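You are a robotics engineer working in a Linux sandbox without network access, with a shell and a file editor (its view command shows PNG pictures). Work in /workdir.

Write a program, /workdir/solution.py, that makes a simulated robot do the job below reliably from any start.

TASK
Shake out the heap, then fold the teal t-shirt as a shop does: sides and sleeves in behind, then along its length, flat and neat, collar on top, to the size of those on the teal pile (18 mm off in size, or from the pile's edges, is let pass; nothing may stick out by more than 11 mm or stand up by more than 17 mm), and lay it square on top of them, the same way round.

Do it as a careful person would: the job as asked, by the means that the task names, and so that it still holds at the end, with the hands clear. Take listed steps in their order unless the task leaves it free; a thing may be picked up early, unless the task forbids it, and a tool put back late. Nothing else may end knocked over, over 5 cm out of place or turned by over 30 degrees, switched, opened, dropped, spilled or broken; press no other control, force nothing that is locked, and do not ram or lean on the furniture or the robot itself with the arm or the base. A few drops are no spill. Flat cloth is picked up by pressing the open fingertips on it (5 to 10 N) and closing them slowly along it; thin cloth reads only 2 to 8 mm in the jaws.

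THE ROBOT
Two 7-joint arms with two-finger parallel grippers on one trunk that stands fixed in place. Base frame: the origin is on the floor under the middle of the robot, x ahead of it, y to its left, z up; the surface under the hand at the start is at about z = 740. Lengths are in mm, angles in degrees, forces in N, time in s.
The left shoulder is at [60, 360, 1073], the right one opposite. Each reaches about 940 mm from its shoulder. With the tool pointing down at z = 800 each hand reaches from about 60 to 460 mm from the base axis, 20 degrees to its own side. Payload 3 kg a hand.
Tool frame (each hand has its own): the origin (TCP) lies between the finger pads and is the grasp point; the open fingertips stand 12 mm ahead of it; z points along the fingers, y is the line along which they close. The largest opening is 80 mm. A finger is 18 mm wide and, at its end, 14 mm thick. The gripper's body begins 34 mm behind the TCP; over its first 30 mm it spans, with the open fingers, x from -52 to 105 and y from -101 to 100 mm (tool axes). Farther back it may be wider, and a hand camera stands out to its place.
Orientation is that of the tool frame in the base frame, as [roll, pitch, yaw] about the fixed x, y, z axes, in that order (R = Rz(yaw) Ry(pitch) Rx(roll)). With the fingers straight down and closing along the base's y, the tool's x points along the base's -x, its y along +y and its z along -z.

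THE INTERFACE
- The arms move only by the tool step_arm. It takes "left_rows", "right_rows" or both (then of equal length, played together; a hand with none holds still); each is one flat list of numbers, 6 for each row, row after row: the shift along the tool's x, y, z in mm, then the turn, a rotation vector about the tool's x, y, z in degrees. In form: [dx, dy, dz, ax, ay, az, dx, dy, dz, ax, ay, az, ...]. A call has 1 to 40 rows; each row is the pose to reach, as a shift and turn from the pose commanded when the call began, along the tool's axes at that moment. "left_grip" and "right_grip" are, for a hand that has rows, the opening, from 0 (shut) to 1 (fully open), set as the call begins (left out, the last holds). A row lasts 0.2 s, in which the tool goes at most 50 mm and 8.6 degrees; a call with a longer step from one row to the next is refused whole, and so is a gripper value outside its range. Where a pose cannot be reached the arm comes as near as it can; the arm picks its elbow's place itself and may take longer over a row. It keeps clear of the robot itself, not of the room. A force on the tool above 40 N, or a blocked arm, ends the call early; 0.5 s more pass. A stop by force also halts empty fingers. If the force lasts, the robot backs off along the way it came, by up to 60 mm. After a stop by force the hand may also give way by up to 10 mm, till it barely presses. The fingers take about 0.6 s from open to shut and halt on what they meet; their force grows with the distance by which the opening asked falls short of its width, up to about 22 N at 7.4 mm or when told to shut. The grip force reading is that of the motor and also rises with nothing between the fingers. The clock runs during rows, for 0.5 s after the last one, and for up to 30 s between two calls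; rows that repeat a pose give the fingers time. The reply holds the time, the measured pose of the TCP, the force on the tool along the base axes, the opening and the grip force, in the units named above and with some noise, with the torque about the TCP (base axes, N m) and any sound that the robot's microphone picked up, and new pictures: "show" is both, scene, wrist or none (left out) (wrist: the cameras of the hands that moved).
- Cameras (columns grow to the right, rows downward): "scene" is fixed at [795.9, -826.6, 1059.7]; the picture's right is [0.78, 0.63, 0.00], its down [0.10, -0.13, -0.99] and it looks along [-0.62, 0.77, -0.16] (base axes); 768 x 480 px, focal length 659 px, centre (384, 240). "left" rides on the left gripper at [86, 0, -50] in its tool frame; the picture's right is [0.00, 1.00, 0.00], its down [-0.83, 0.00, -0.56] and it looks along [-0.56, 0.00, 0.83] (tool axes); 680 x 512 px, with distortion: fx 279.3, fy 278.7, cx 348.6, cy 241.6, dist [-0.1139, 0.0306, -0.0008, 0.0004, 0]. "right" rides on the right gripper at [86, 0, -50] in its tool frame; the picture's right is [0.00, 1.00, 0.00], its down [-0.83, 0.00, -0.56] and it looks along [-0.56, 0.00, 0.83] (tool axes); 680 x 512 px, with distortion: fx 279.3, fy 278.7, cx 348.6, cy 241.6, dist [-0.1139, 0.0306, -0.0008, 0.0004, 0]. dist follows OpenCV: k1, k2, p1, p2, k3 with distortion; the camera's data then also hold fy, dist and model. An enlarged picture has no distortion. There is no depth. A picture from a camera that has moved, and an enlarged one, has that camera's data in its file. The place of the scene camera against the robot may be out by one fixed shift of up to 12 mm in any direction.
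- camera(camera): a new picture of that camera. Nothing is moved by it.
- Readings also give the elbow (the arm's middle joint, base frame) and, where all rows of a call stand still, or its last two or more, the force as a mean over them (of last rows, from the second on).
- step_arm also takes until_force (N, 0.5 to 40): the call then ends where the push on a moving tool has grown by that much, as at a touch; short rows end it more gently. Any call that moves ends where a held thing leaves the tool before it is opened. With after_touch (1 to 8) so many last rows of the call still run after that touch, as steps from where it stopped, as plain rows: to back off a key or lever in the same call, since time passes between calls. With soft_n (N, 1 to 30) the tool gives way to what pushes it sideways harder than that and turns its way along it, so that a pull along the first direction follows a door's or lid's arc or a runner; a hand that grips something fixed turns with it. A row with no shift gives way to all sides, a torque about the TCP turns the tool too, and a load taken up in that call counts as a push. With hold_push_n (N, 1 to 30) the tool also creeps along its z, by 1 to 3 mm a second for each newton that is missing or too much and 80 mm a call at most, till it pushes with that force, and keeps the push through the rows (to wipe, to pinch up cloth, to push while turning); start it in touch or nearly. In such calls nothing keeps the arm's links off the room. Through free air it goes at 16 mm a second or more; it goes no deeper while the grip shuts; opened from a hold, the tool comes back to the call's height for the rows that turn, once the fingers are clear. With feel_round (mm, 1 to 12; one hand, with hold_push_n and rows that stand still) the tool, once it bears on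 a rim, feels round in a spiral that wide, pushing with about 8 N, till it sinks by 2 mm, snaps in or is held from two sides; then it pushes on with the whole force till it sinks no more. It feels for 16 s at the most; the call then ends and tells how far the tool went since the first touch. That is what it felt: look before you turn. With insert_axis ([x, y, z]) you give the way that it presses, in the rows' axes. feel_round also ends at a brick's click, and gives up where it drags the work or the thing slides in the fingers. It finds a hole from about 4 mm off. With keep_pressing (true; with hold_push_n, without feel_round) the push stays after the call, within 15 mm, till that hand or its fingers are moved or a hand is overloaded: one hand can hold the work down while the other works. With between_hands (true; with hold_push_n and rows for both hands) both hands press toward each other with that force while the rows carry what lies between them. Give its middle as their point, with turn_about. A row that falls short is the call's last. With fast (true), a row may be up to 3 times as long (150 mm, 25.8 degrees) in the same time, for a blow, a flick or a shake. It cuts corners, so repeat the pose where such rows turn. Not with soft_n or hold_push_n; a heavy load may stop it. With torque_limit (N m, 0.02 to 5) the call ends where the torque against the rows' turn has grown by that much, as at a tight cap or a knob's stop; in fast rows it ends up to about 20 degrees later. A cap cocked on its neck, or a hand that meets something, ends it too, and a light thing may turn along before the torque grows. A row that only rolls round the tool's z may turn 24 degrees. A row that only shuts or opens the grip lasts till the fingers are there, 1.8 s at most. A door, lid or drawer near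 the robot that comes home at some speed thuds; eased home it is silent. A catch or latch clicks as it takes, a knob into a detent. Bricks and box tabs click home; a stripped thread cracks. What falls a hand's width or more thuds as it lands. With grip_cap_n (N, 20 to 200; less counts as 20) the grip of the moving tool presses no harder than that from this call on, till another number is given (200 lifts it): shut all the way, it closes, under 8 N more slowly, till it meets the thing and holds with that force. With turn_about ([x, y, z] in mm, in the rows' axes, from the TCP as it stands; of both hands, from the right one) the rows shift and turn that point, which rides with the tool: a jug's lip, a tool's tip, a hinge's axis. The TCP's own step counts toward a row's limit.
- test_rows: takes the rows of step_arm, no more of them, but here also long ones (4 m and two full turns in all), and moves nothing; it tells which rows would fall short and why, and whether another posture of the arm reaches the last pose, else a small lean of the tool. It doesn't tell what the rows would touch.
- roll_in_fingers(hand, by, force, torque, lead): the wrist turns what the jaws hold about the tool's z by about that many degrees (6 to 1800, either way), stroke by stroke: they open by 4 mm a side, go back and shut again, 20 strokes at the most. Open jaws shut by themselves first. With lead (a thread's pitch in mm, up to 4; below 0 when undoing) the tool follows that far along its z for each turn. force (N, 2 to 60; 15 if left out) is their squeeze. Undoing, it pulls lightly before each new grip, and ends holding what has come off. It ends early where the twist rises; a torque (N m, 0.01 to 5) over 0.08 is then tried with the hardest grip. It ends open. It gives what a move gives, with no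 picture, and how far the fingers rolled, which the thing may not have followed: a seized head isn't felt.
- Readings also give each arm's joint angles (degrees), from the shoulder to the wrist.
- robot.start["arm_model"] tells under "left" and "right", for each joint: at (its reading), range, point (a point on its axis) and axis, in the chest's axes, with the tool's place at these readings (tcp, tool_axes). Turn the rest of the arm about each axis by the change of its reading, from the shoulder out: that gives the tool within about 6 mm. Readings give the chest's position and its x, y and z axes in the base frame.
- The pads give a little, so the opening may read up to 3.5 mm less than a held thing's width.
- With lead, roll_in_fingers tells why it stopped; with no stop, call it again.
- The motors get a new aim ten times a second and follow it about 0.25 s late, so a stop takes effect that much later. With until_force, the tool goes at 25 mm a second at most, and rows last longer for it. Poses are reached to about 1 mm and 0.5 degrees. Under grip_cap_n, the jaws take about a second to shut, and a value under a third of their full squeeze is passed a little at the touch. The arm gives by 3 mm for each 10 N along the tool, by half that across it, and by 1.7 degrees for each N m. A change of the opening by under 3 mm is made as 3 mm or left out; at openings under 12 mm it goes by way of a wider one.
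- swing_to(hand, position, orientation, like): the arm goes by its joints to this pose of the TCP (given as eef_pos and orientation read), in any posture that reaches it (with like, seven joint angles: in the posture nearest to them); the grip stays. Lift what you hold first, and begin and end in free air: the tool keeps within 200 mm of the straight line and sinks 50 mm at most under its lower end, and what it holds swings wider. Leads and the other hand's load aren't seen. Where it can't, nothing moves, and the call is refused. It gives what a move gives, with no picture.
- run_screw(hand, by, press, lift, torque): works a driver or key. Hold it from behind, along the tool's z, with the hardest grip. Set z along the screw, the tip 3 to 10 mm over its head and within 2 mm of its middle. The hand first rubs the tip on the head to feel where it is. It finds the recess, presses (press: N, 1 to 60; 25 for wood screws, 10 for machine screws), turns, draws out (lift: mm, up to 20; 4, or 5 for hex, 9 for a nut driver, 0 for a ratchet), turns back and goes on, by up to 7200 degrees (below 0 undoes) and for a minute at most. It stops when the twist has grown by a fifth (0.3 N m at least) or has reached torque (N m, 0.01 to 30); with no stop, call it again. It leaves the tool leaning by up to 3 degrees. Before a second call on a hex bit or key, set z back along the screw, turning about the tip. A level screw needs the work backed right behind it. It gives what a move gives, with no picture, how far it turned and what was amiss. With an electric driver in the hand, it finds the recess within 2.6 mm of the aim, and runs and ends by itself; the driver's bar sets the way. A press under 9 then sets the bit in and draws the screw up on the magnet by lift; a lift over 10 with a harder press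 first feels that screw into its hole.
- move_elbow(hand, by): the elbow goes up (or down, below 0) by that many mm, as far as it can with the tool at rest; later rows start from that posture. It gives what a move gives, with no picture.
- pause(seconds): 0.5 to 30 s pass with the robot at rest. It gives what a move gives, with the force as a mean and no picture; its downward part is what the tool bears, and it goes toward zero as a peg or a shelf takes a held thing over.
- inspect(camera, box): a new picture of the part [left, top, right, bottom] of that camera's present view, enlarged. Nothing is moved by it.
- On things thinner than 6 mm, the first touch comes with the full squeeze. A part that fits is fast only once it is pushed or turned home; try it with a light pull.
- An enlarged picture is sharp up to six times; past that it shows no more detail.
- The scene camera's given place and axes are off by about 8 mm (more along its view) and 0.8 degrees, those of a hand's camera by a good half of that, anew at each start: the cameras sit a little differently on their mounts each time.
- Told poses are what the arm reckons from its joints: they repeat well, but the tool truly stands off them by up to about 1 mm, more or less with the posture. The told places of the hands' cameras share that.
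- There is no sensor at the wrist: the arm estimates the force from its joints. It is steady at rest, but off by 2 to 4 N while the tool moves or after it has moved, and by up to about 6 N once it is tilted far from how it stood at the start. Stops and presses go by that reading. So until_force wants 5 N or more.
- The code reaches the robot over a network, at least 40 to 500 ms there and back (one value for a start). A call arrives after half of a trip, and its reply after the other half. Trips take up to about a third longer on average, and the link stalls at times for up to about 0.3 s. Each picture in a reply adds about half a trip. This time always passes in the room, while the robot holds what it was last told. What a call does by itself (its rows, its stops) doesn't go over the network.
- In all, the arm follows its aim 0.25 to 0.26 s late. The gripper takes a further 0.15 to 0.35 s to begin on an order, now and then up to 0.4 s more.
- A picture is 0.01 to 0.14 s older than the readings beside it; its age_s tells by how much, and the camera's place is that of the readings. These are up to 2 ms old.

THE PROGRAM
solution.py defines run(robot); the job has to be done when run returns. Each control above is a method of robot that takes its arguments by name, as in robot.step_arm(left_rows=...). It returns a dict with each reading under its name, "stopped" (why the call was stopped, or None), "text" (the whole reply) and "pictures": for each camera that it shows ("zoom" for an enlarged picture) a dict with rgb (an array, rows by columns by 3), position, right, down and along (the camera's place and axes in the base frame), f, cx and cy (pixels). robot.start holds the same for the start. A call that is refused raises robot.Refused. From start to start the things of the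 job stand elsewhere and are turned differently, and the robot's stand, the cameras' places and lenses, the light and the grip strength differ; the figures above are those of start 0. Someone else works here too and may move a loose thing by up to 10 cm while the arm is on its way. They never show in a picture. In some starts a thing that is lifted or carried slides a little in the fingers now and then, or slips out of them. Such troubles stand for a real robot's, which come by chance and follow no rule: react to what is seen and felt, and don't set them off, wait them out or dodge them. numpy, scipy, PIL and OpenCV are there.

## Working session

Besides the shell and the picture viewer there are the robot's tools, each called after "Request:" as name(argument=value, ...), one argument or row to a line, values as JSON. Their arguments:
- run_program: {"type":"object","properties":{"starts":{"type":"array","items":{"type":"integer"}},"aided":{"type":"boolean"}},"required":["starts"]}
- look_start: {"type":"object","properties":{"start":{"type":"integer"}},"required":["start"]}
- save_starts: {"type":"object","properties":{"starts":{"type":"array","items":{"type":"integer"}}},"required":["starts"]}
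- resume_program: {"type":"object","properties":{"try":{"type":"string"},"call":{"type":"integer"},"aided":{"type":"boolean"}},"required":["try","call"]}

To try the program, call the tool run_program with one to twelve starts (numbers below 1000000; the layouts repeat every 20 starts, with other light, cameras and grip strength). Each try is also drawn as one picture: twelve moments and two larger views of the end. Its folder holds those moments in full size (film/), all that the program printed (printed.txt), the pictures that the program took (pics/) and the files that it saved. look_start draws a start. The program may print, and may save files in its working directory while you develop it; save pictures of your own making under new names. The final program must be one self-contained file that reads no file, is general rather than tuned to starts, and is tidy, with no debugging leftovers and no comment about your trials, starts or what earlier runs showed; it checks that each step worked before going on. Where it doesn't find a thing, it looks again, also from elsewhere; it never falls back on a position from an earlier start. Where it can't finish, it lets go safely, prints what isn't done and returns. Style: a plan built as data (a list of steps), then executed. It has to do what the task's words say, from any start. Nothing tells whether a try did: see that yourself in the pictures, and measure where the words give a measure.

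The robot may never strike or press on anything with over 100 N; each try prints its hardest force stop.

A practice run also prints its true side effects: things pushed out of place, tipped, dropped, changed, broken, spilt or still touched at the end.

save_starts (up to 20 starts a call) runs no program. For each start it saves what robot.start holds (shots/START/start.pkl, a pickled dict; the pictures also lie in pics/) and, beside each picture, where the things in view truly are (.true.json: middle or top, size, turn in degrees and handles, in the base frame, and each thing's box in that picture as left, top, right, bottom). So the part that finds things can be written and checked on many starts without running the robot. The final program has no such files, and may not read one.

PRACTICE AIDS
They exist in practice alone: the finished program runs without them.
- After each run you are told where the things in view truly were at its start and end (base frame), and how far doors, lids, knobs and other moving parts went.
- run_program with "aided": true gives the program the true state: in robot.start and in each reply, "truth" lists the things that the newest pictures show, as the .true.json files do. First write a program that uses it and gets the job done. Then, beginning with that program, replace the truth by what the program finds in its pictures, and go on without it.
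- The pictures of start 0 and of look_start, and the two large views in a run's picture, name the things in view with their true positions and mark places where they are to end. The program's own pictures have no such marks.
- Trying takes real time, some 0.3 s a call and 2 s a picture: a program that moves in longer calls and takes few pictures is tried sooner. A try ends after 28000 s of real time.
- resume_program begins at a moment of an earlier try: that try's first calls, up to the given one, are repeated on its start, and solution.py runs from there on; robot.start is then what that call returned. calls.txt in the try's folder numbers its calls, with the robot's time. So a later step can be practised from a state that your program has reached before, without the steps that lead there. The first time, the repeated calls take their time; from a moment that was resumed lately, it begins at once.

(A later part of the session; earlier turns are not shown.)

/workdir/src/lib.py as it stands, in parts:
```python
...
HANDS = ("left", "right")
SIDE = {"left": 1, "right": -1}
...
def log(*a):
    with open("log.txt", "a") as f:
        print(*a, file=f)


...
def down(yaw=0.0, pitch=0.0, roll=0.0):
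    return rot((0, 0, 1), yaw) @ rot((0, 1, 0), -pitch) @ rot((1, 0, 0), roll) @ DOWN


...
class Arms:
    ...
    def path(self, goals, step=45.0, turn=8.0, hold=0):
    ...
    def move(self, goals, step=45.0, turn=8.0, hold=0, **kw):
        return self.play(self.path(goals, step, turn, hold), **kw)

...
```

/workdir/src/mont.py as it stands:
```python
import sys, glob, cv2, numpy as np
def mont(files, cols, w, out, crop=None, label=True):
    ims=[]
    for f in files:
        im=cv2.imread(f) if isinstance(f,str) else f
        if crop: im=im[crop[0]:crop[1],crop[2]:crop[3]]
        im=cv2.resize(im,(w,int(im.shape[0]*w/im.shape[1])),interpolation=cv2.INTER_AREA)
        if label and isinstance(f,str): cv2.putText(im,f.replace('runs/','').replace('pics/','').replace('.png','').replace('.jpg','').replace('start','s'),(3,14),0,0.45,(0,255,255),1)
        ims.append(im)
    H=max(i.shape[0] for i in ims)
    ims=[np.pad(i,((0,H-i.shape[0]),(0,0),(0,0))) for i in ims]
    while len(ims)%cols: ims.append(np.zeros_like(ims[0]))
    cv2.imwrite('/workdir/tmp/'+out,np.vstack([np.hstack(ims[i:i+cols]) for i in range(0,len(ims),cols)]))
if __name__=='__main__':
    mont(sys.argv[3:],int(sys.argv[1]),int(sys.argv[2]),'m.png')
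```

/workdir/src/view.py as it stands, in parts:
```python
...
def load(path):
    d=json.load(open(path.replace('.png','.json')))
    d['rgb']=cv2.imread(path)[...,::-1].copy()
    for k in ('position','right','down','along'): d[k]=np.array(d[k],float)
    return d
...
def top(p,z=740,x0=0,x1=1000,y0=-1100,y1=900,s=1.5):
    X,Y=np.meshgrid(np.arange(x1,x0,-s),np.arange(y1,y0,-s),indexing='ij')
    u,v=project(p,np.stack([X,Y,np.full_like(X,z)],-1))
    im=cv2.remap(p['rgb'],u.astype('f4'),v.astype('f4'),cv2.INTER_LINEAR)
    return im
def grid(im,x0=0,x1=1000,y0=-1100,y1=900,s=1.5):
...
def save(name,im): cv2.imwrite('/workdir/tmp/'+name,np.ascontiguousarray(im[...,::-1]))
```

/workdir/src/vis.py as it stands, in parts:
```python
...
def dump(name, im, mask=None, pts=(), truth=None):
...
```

View /workdir/tmp/m.png

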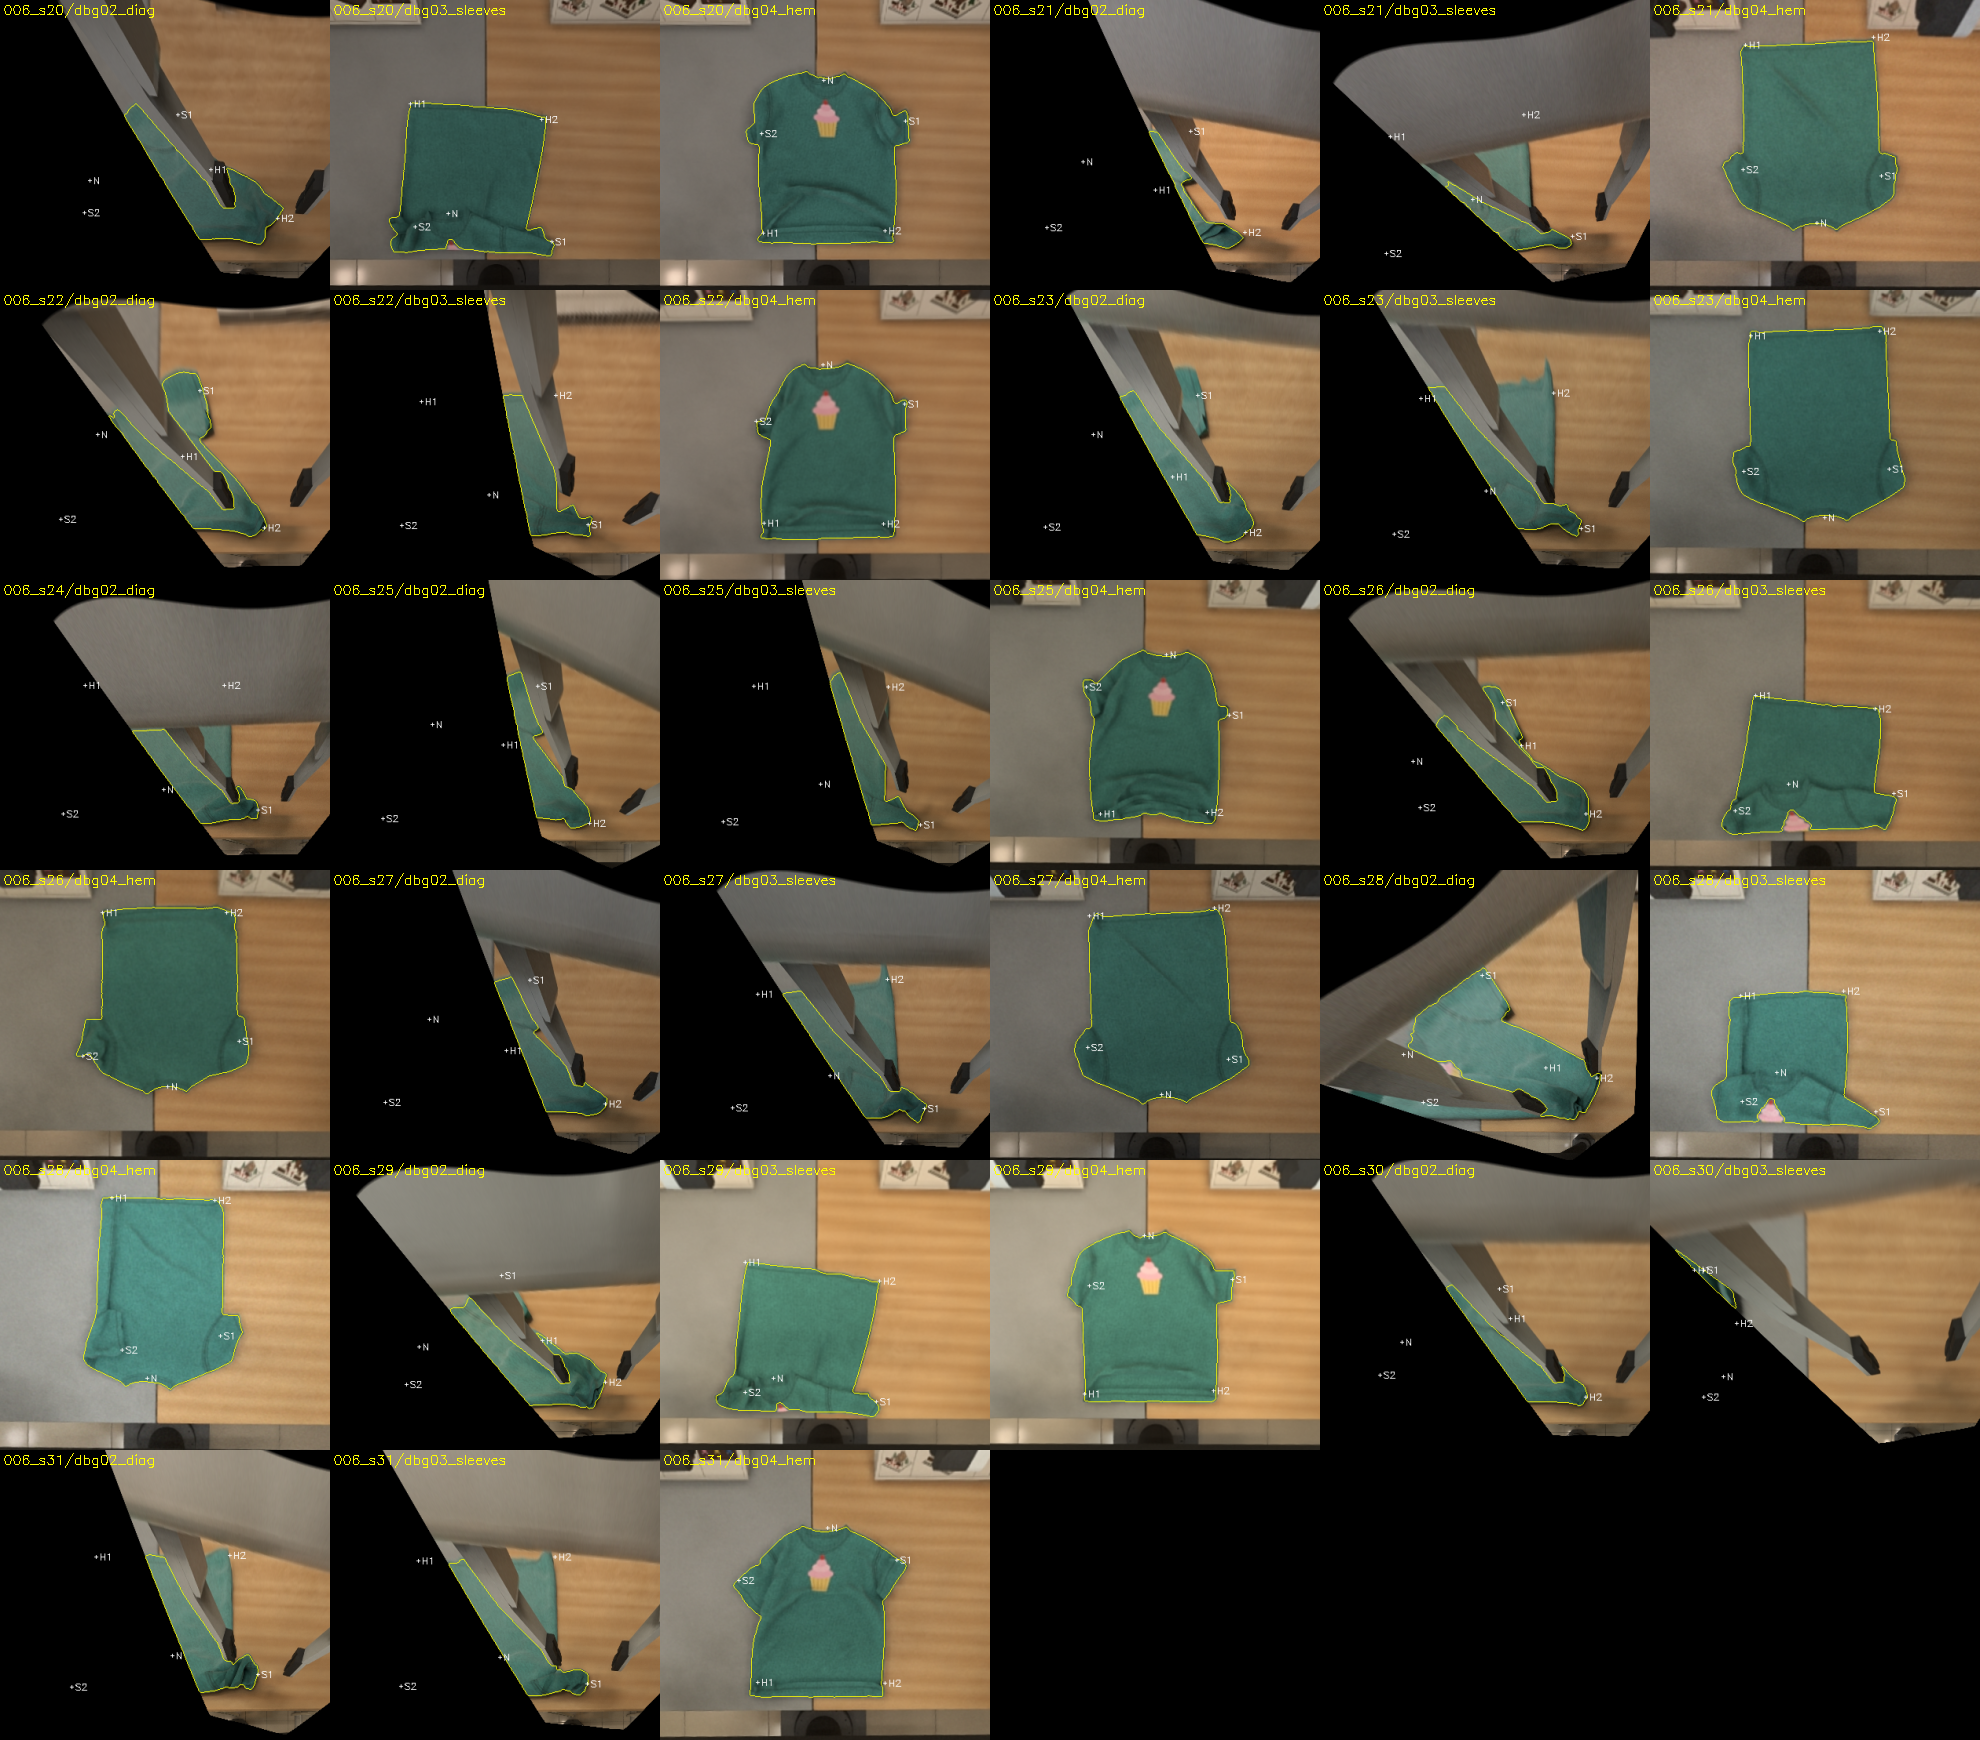

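```bash
cd /workdir; grep -A3 -E "^#(1[2-9]|2[01]) " runs/006_start21/log.txt | cut -c1-230; grep -h "stop=[^N]" runs/006*/log.txt | sed 's/t=.*stop=//' | cut -c1-150 | sed 's/row [0-9]*/row N/' | sort | uniq -c; grep -H span runs/006*/log.txt | awk '{printf "%s %d; ", substr($1,15,2), $2}'
```

```text
#12 hover t=37.5 wall=424 stop=None
   r p=[558.2, -72.2, 764.5] err=0.6/0.2 F=[-0.8, -0.9, 1.6] w=48.0 q=[6, 38, 22, 118, -29, 29, 50]
   T [[389, 78, 749], [560, -94, 742], [463, -80, 742], [495, 380, 781], [396, 195, 742]] 0.39 801.0
#13 touch t=39.0 wall=437 stop=None
   r p=[558.4, -72.2, 757.2] err=0.9/0.2 F=[-1.0, -1.3, 1.7] w=48.0 q=[6, 39, 22, 118, -30, 28, 51]
   T [[389, 78, 749], [562, -94, 747], [463, -80, 742], [495, 380, 781], [396, 195, 742]] 0.39 801.0
#14 shut t=41.2 wall=454 stop=None
   r p=[558.5, -71.8, 754.6] err=2.6/0.1 F=[-1.6, -1.8, 5.5] w=3.0 q=[7, 40, 22, 118, -30, 28, 51]
   T [[389, 78, 749], [563, -73, 741], [463, -80, 742], [495, 380, 781], [396, 195, 742]] 0.39 801.0
#15 lift t=45.0 wall=484 stop=None
   l p=[450.0, 219.4, 1139.5] err=0.8/0.2 F=[0.8, -0.6, 0.6] w=5.0 q=[22, -26, -2, 135, -1, 71, 11]
   r p=[449.9, -220.9, 1138.1] err=2.1/0.2 F=[-1.5, 0.3, 0.8] w=3.0 q=[-10, -29, 25, 135, 12, 72, 19]
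   T [[393, -33, 907], [454, -222, 1125], [408, -84, 773], [466, 218, 1132], [423, 170, 900]] 0.22 1150.0
#16 taut t=48.8 wall=520 stop=stopped in row 14 (right hand): the force on the tool changed by as much as was asked; the commanded pose now lies on the row's line, as far along as the tool got
   l p=[450.5, 274.0, 1139.4] err=16.0/0.1 F=[1.0, -3.6, 0.4] w=5.1 q=[19, -29, -6, 137, -3, 72, 5]
   r p=[449.6, -274.2, 1140.0] err=15.8/0.1 F=[-0.5, 2.9, 0.2] w=3.1 q=[-12, -31, 20, 137, 11, 73, 13] stopped in row 14 (right hand): the force on the tool changed by as much as was asked; the commanded pose now lies on the row's
   T [[417, -23, 989], [454, -276, 1127], [404, -89, 828], [467, 272, 1131], [414, 168, 926]] 0.22 1151.0
--
#17 shake t=51.8 wall=553 stop=None
   l p=[452.2, 266.5, 1138.0] err=3.0/0.4 F=[1.2, -2.6, -0.6] w=5.1 q=[18, -28, -4, 137, -2, 72, 5]
   r p=[451.1, -268.3, 1137.4] err=3.1/0.3 F=[0.4, 1.5, -0.6] w=3.1 q=[-11, -31, 21, 137, 11, 72, 14]
   T [[371, -27, 996], [455, -270, 1125], [549, -86, 872], [468, 265, 1131], [460, 171, 918]] 0.27 1150.0
#18 lay t=57.2 wall=609 stop=None
   l p=[308.7, 267.3, 763.0] err=1.7/0.4 F=[0.7, -2.5, 2.0] w=5.1 q=[14, 14, 12, 175, 19, -9, -3]
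   r p=[309.7, -265.6, 763.6] err=2.2/0.2 F=[1.4, 3.7, 0.5] w=3.1 q=[29, 16, -25, 167, -73, -7, 88]
   T [[426, -24, 744], [314, -267, 751], [588, -98, 747], [325, 266, 756], [492, 170, 742]] 0.56 774.0
#19 release t=62.4 wall=656 stop=None
   l p=[308.5, 266.9, 798.4] err=34.2/0.3 F=[0.9, 0.8, 0.0] w=47.7 q=[106, 10, -65, 172, 68, 10, -37]
   r p=[309.4, -266.4, 790.7] err=42.3/0.1 F=[-0.6, -0.5, 0.8] w=47.9 q=[-8, 5, 13, 174, -50, 2, 66]
   T [[425, -1, 746], [317, -228, 742], [576, -90, 748], [329, 277, 759], [497, 185, 742]] 0.54 773.0
#20 look t=64.5 wall=662 stop=None
   r p=[309.2, -266.1, 791.9] err=621.5/19.9 F=[0.9, -1.0, 0.4] w=79.8 q=[-8, 5, 14, 174, -48, 2, 64]
   l p=[314.0, 278.7, 819.6] err=320.9/18.9 F=[0.8, -0.1, 1.2] w=79.6 q=[136, 16, -98, 174, 63, 18, -35]
   T [[425, -1, 746], [317, -228, 742], [576, -90, 748], [329, 277, 759], [497, 185, 742]] 0.54 773.0
      4 #16 taut stopped in row N (left hand): the force on the tool changed by as much as was asked; the commanded pose now lies on the row's line, as far a
      2 #16 taut stopped in row N (left hand): the force on the tool changed by as much as was asked; the commanded pose now lies on the row's line, as far al
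      2 #16 taut stopped in row N (right hand): the force on the tool changed by as much as was asked; the commanded pose now lies on the row's line, as far 
      4 #16 taut stopped in row N (right hand): the force on the tool changed by as much as was asked; the commanded pose now lies on the row's line, as far a
      2 #26 taut stopped in row N (left hand): the force on the tool changed by as much as was asked; the commanded pose now lies on the row's line, as far a
      4 #26 taut stopped in row N (left hand): the force on the tool changed by as much as was asked; the commanded pose now lies on the row's line, as far al
      2 #26 taut stopped in row N (right hand): the force on the tool changed by as much as was asked; the commanded pose now lies on the row's line, as far 
      2 #26 taut stopped in row N (right hand): the force on the tool changed by as much as was asked; the commanded pose now lies on the row's line, as far a
      4 #36 taut stopped in row N (left hand): the force on the tool changed by as much as was asked; the commanded pose now lies on the row's line, as far a
      2 #36 taut stopped in row N (left hand): the force on the tool changed by as much as was asked; the commanded pose now lies on the row's line, as far al
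      3 #36 taut stopped in row N (right hand): the force on the tool changed by as much as was asked; the commanded pose now lies on the row's line, as far 
      1 #36 taut stopped in row N (right hand): the force on the tool changed by as much as was asked; the commanded pose now lies on the row's line, as far a
      1 #38 lay stopped in row N (right hand): the force on the tool passed its limit at 40 N (the readings are from after the stop); the commanded pose is n
20 491; 20 393; 20 315; 21 534; 21 477; 21 346; 22 486; 22 463; 22 295; 23 506; 23 487; 23 310; 24 481; 25 496; 25 512; 25 250; 26 507; 26 391; 26 304; 27 546; 27 492; 27 300; 28 468; 28 389; 28 258; 29 499; 29 377; 29 347; 30 532; 30 546; 31 467; 31 467; 31 331; 
```

```bash
cd /workdir; grep -A3 -E "^#(36|37|38|39) " runs/006_start21/log.txt | cut -c1-200; echo; grep -A3 -E "^#(25|26|27|28|29) " runs/006_start30/log.txt | cut -c1-160; python3 - <<'EOF'
import sys,glob; sys.path.insert(0,'src')
from view import *
ims=[]
for s in (31,26,29,23):
    f=sorted(glob.glob(f'runs/006_start{s}/pics/*right.png'))[-1]
    k=dict(x0=250,x1=870,y0=-330,y1=330,s=0.8)
    ims.append(grid(top(load(f),744,**k),**k))
save('m.png',np.vstack([np.hstack(ims[:2]),np.hstack(ims[2:])]))
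EOF
```

```text
#36 taut t=109.0 wall=940 stop=stopped in row 15 (left hand): the force on the tool changed by as much as was asked; the commanded pose now lies on the row's line, as far along as the tool got
   l p=[450.4, 180.2, 1299.4] err=9.8/0.4 F=[0.5, -2.7, -0.4] w=2.5 q=[126, 43, -132, 105, 32, 105, -55]
   r p=[450.4, -180.7, 1300.5] err=9.3/0.2 F=[0.0, 3.3, 0.8] w=2.9 q=[-35, -32, 41, 106, 21, 98, -55] stopped in row 15 (left hand): the force on the tool changed by as much as was asked; the commande
   T [[453, 177, 1294], [451, -181, 1286], [472, -169, 906], [461, 194, 926], [444, -8, 842]] 0.11 1299.0
--
#37 shake t=112.1 wall=954 stop=None
   l p=[449.2, 175.0, 1299.0] err=2.0/0.2 F=[0.6, -1.6, -0.5] w=2.4 q=[126, 44, -132, 105, 32, 105, -54]
   r p=[451.9, -174.9, 1297.8] err=3.2/0.2 F=[0.7, 3.8, -0.5] w=2.9 q=[-36, -32, 42, 106, 21, 98, -54]
   T [[452, 172, 1293], [453, -175, 1284], [469, -144, 896], [478, 186, 925], [456, -5, 849]] 0.14 1296.0
#38 lay t=117.6 wall=976 stop=stopped in row 21 (right hand): the force on the tool passed its limit at 40 N (the readings are from after the stop); the commanded pose is now the measured one
   l p=[783.8, 174.6, 765.5] err=7.2/1.1 F=[-0.2, -1.0, 1.1] w=2.4 q=[48, 78, -58, 66, 63, 67, -58]
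   r p=[781.3, -172.6, 764.7] err=9.1/1.0 F=[-1.0, 0.0, 0.7] w=2.9 q=[-139, -70, 139, 68, 46, 59, -64] stops so far: 1, the hardest at 40 N stopped in row 21 (right hand): the force on the tool passed
   T [[787, 171, 760], [782, -173, 750], [461, -167, 741], [478, 183, 749], [341, -3, 742]] 0.9 767.0
#39 release t=120.0 wall=987 stop=None
   l p=[784.4, 173.8, 836.2] err=1.2/0.7 F=[0.8, -0.8, 0.3] w=48.3 q=[50, 72, -61, 69, 61, 72, -58]
   r p=[782.1, -173.3, 833.6] err=1.5/0.8 F=[0.4, -0.1, -0.6] w=48.4 q=[-137, -63, 135, 71, 44, 64, -64] stops so far: 1, the hardest at 40 N
   T [[796, 178, 756], [816, -148, 742], [463, -167, 741], [478, 183, 749], [341, -4, 742]] 0.92 767.0

#25 lift t=68.8 wall=646 stop=None
   l p=[449.8, 211.2, 1219.9] err=1.2/0.3 F=[-0.1, -0.7, -0.5] w=5.4 q=[-14, -30, 27, 122, 13, 84, 2]
   r p=[449.2, -210.0, 1219.4] err=1.0/0.4 F=[-1.6, 0.2, 1.1] w=0.0 q=[-18, -31, 30, 122, 15, 85, -4]
   T [[474, 219, 835], [341, 133, 742], [495, 228, 853], [454, 213, 1210], [493, 228, 1140]] 0.11 1235.0
#26 taut t=72.4 wall=670 stop=None
   l p=[450.1, 280.4, 1219.8] err=0.5/0.3 F=[0.3, -1.5, 0.4] w=5.4 q=[-17, -32, 22, 125, 11, 85, -6]
   r p=[449.9, -279.9, 1219.3] err=0.7/0.3 F=[-2.0, 0.3, 0.3] w=0.0 q=[-21, -33, 25, 125, 13, 85, -11]
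   T [[478, 299, 835], [345, 201, 741], [500, 312, 855], [454, 282, 1210], [494, 300, 1141]] 0.11 1234.0
--
#27 shake t=75.1 wall=701 stop=None
   l p=[451.9, 273.8, 1217.7] err=3.1/0.3 F=[1.1, -1.2, 1.3] w=5.4 q=[-17, -32, 22, 125, 11, 85, -5]
   r p=[452.9, -274.1, 1218.0] err=3.6/0.3 F=[2.0, 0.0, 0.3] w=0.0 q=[-21, -32, 25, 125, 13, 85, -11]
   T [[493, 278, 834], [310, 273, 742], [547, 317, 865], [456, 275, 1208], [495, 301, 1144]] 0.13 1231.0
#28 lay t=81.1 wall=756 stop=None
   l p=[309.4, 272.9, 763.3] err=1.5/0.3 F=[-0.1, 1.1, 3.1] w=5.4 q=[30, 17, -28, 167, -76, -8, 73]
   r p=[308.9, -273.4, 762.7] err=1.3/0.4 F=[-0.7, 0.8, 1.5] w=0.0 q=[21, 17, -20, 164, -86, -6, 77]
   T [[629, 311, 742], [498, 198, 742], [629, 287, 779], [314, 275, 754], [358, 223, 742]] 0.24 794.0
#29 release t=85.0 wall=790 stop=None
   l p=[309.6, 273.1, 790.5] err=42.3/0.2 F=[-1.0, 0.1, 0.0] w=47.9 q=[-7, 5, 11, 174, -52, 1, 49]
   r p=[308.6, -273.5, 797.4] err=35.0/0.2 F=[0.0, 1.5, 1.4] w=47.9 q=[70, 27, -64, 159, -110, -25, 109]
   T [[630, 308, 742], [495, 200, 742], [629, 283, 779], [306, 285, 774], [358, 234, 742]] 0.25 794.0
```

View /workdir/tmp/m.png

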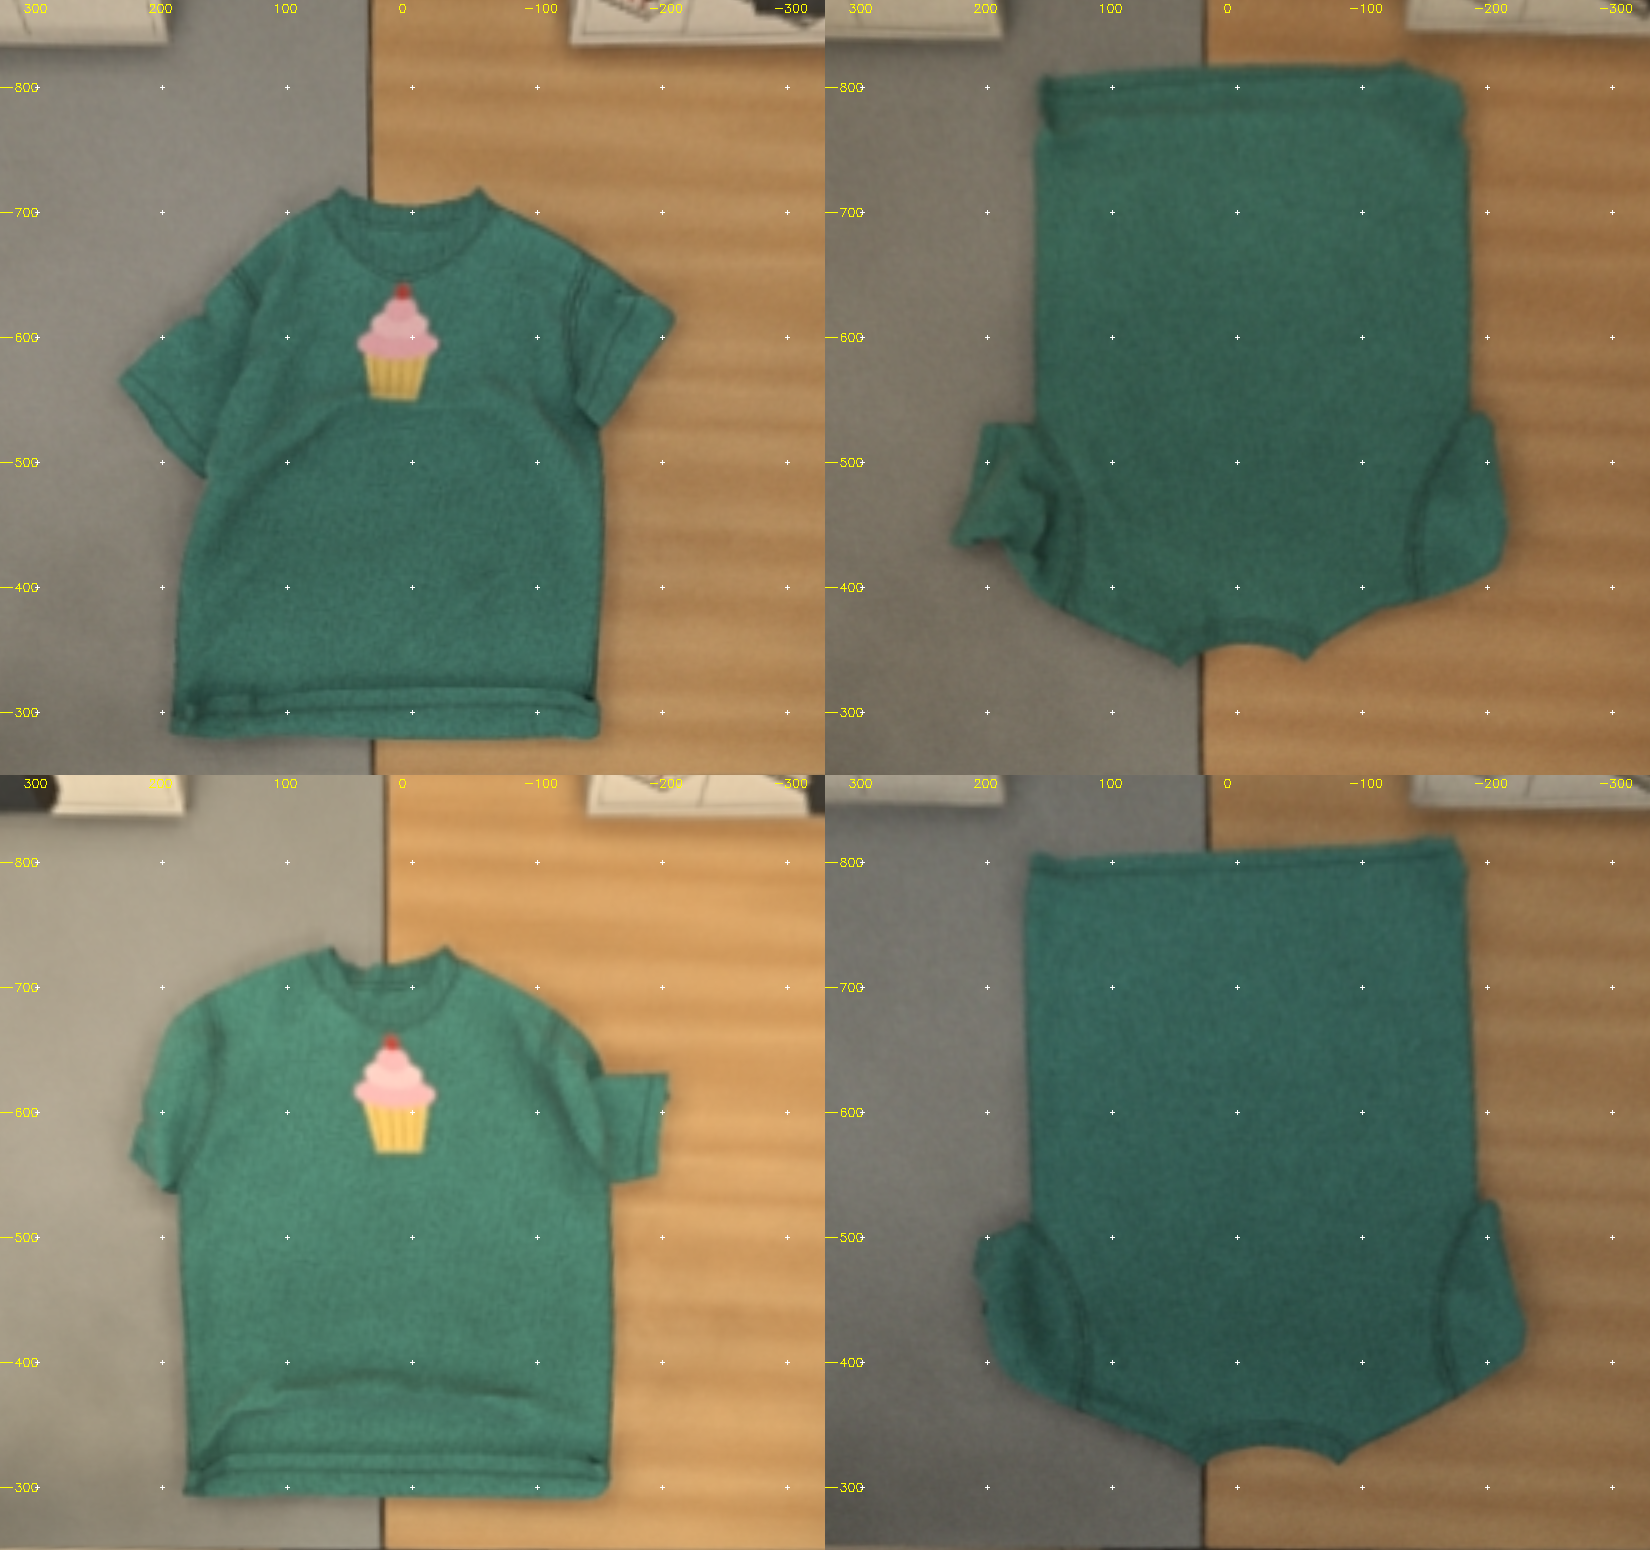

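```bash
cd /workdir; cat > src/e4.py <<'EOF'


def run(robot):
    A = Arms(robot)
    json.dump(robot.start["truth"], open("truth.json", "w"))
    for x, y, z, yaw, pitch, roll in ((470, 330, 1300, 0, -17, 0), (520, 480, 1080, -55, 0, 0), (480, 330, 1120, 0, 20, 0), (560, 220, 1080, 45, -5, 0), (500, 330, 1100, 0, -5, 25)):
        A.move({h: ((x, SIDE[h] * y, z), down(SIDE[h] * yaw, pitch, SIDE[h] * roll)) for h in HANDS}, hold=1, show="wrist")
    r = A.move({"right": ((540, -680, 1080), down(0, -25))}, hold=1, show="wrist")
    json.dump(r["truth"], open("truth2.json", "w"))
    z = robot.inspect(camera="right", box=[200, 90, 480, 330])
    log({k: (v.shape if k == "rgb" else v) for k, v in z["pictures"]["zoom"].items()}, z["text"])
    r = A.move({"right": ((540, -400, 900), down(-90, 25))}, hold=1, show="wrist")
    z = robot.inspect(camera="right", box=[200, 90, 480, 330])
    r = A.move({"right": ((470, 0, 1330), down(0, -17)), "left": ((380, 420, 1100), down(-30))}, hold=1, show="wrist")
EOF
cat src/lib.py src/vis.py src/e4.py > solution.py
```

```text
(no output)
```

Request:
run_program(
  starts=[0,3,8,13,16,17],
  aided=true,
)

```text
start 0: the program ran to its end; ended at 33 s after 10 calls; force stops 0; side effects: none; picture: runs/007_start0/film.png
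truly, at the start (base frame, mm): teal t-shirt middle [497.0, -275.0, 775.0], its own corners (two of the hem, then the upper outer ends) [[416.0, -270.0, 742.0], [492.0, -252.0, 741.0], [514.0, -373.0, 741.0], [436.0, -202.0, 743.0]], the middle of its top edge [588.0, -328.0, 741.0], 17% lying open; folded teal t-shirt middle [474.0, -704.0, 771.0], turned -102.0 degrees; folded teal t-shirt middle [484.0, -707.0, 750.0], turned -105.0 degrees
truly, at the end (base frame, mm): teal t-shirt middle [497.0, -275.0, 775.0], its own corners (two of the hem, then the upper outer ends) [[416.0, -270.0, 742.0], [492.0, -252.0, 741.0], [514.0, -373.0, 741.0], [436.0, -202.0, 743.0]], the middle of its top edge [588.0, -328.0, 741.0], 17% lying open

start 3: the program ran to its end; ended at 25 s after 10 calls; force stops 0; side effects: none; picture: runs/007_start3/film.png
truly, at the start (base frame, mm): teal t-shirt middle [480.0, -295.0, 775.0], its own corners (two of the hem, then the upper outer ends) [[560.0, -299.0, 742.0], [484.0, -318.0, 741.0], [462.0, -197.0, 741.0], [540.0, -368.0, 743.0]], the middle of its top edge [388.0, -242.0, 741.0], 17% lying open; folded teal t-shirt middle [455.0, -730.0, 771.0], turned -115.0 degrees; folded teal t-shirt middle [465.0, -725.0, 750.0], turned -118.0 degrees
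truly, at the end (base frame, mm): teal t-shirt middle [480.0, -295.0, 775.0], its own corners (two of the hem, then the upper outer ends) [[560.0, -299.0, 742.0], [484.0, -318.0, 741.0], [462.0, -197.0, 741.0], [540.0, -368.0, 743.0]], the middle of its top edge [388.0, -242.0, 741.0], 17% lying open

start 8: the program ran to its end; ended at 25 s after 10 calls; force stops 0; side effects: none; picture: runs/007_start8/film.png
truly, at the start (base frame, mm): teal t-shirt middle [497.0, -275.0, 775.0], its own corners (two of the hem, then the upper outer ends) [[416.0, -270.0, 742.0], [492.0, -252.0, 741.0], [514.0, -373.0, 741.0], [436.0, -202.0, 743.0]], the middle of its top edge [588.0, -328.0, 741.0], 17% lying open; folded teal t-shirt middle [520.0, -689.0, 771.0], turned -111.0 degrees; folded teal t-shirt middle [530.0, -686.0, 750.0], turned -113.0 degrees
truly, at the end (base frame, mm): teal t-shirt middle [497.0, -275.0, 775.0], its own corners (two of the hem, then the upper outer ends) [[416.0, -270.0, 742.0], [492.0, -252.0, 741.0], [514.0, -373.0, 741.0], [436.0, -202.0, 743.0]], the middle of its top edge [588.0, -328.0, 741.0], 17% lying open

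start 13: the program ran to its end; ended at 26 s after 10 calls; force stops 0; side effects: none; picture: runs/007_start13/film.png
truly, at the start (base frame, mm): teal t-shirt middle [497.0, -275.0, 775.0], its own corners (two of the hem, then the upper outer ends) [[416.0, -270.0, 742.0], [492.0, -252.0, 741.0], [514.0, -373.0, 741.0], [436.0, -202.0, 743.0]], the middle of its top edge [588.0, -328.0, 741.0], 17% lying open; folded teal t-shirt middle [451.0, -687.0, 771.0], turned -100.0 degrees; folded teal t-shirt middle [460.0, -691.0, 750.0], turned -103.0 degrees
truly, at the end (base frame, mm): teal t-shirt middle [497.0, -275.0, 775.0], its own corners (two of the hem, then the upper outer ends) [[416.0, -270.0, 742.0], [492.0, -252.0, 741.0], [514.0, -373.0, 741.0], [436.0, -202.0, 743.0]], the middle of its top edge [588.0, -328.0, 741.0], 17% lying open

start 16: the program ran to its end; ended at 25 s after 10 calls; force stops 0; side effects: none; picture: runs/007_start16/film.png
truly, at the start (base frame, mm): teal t-shirt middle [480.0, -295.0, 775.0], its own corners (two of the hem, then the upper outer ends) [[560.0, -299.0, 742.0], [484.0, -318.0, 741.0], [462.0, -197.0, 741.0], [540.0, -368.0, 743.0]], the middle of its top edge [388.0, -242.0, 741.0], 17% lying open; folded teal t-shirt middle [550.0, -722.0, 771.0], turned -62.0 degrees; folded teal t-shirt middle [556.0, -713.0, 750.0], turned -65.0 degrees
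truly, at the end (base frame, mm): teal t-shirt middle [480.0, -295.0, 775.0], its own corners (two of the hem, then the upper outer ends) [[560.0, -299.0, 742.0], [484.0, -318.0, 741.0], [462.0, -197.0, 741.0], [540.0, -368.0, 743.0]], the middle of its top edge [388.0, -242.0, 741.0], 17% lying open

start 17: the program ran to its end; ended at 29 s after 10 calls; force stops 0; side effects: none; picture: runs/007_start17/film.png
truly, at the start (base frame, mm): teal t-shirt middle [497.0, -275.0, 775.0], its own corners (two of the hem, then the upper outer ends) [[416.0, -270.0, 742.0], [492.0, -252.0, 741.0], [514.0, -373.0, 741.0], [436.0, -202.0, 743.0]], the middle of its top edge [588.0, -328.0, 741.0], 17% lying open; folded teal t-shirt middle [559.0, -667.0, 771.0], turned -67.0 degrees; folded teal t-shirt middle [567.0, -657.0, 750.0], turned -70.0 degrees
truly, at the end (base frame, mm): teal t-shirt middle [497.0, -275.0, 775.0], its own corners (two of the hem, then the upper outer ends) [[416.0, -270.0, 742.0], [492.0, -252.0, 741.0], [514.0, -373.0, 741.0], [436.0, -202.0, 743.0]], the middle of its top edge [588.0, -328.0, 741.0], 17% lying open
```

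```bash
cd /workdir; ls runs/007_start0/pics/*.png | xargs -n1 basename | tr '\n' ' '; grep -v "^   [lrT]" runs/007_start0/log.txt | cut -c1-600; python3 src/mont.py 4 450 $(ls runs/007_start0/pics/*.png | tail -16)
```

```text
000_left.png 000_right.png 000_scene.png 001_left.png 001_right.png 002_left.png 002_right.png 004_left.png 004_right.png 005_left.png 005_right.png 007_left.png 007_right.png 008_right.png 010_zoom.png 011_right.png 013_zoom.png 014_left.png 014_right.png #1  t=3.2 wall=5 stop=None
#2  t=6.5 wall=8 stop=None
#3  t=9.7 wall=10 stop=None
#4  t=12.9 wall=13 stop=None
#5  t=16.1 wall=16 stop=None
#6  t=20.0 wall=18 stop=None
{'position': array([ 483.9, -679.3, 1161.8]), 'right': array([4.4e-03, 1.0e+00, 4.0e-04]), 'down': array([ 0.986 , -0.0044,  0.1663]), 'along': array([ 1.663e-01, -3.000e-04, -9.861e-01]), 'f': 563.5, 'cx': 359.5, 'cy': 326.1, 'age_s': 0.104, 'rgb': (513, 680, 3)} 2.02 times; it has an f, cx and cy of its own
#7  t=27.0 wall=23 stop=None
#8  t=32.0 wall=27 stop=None
```

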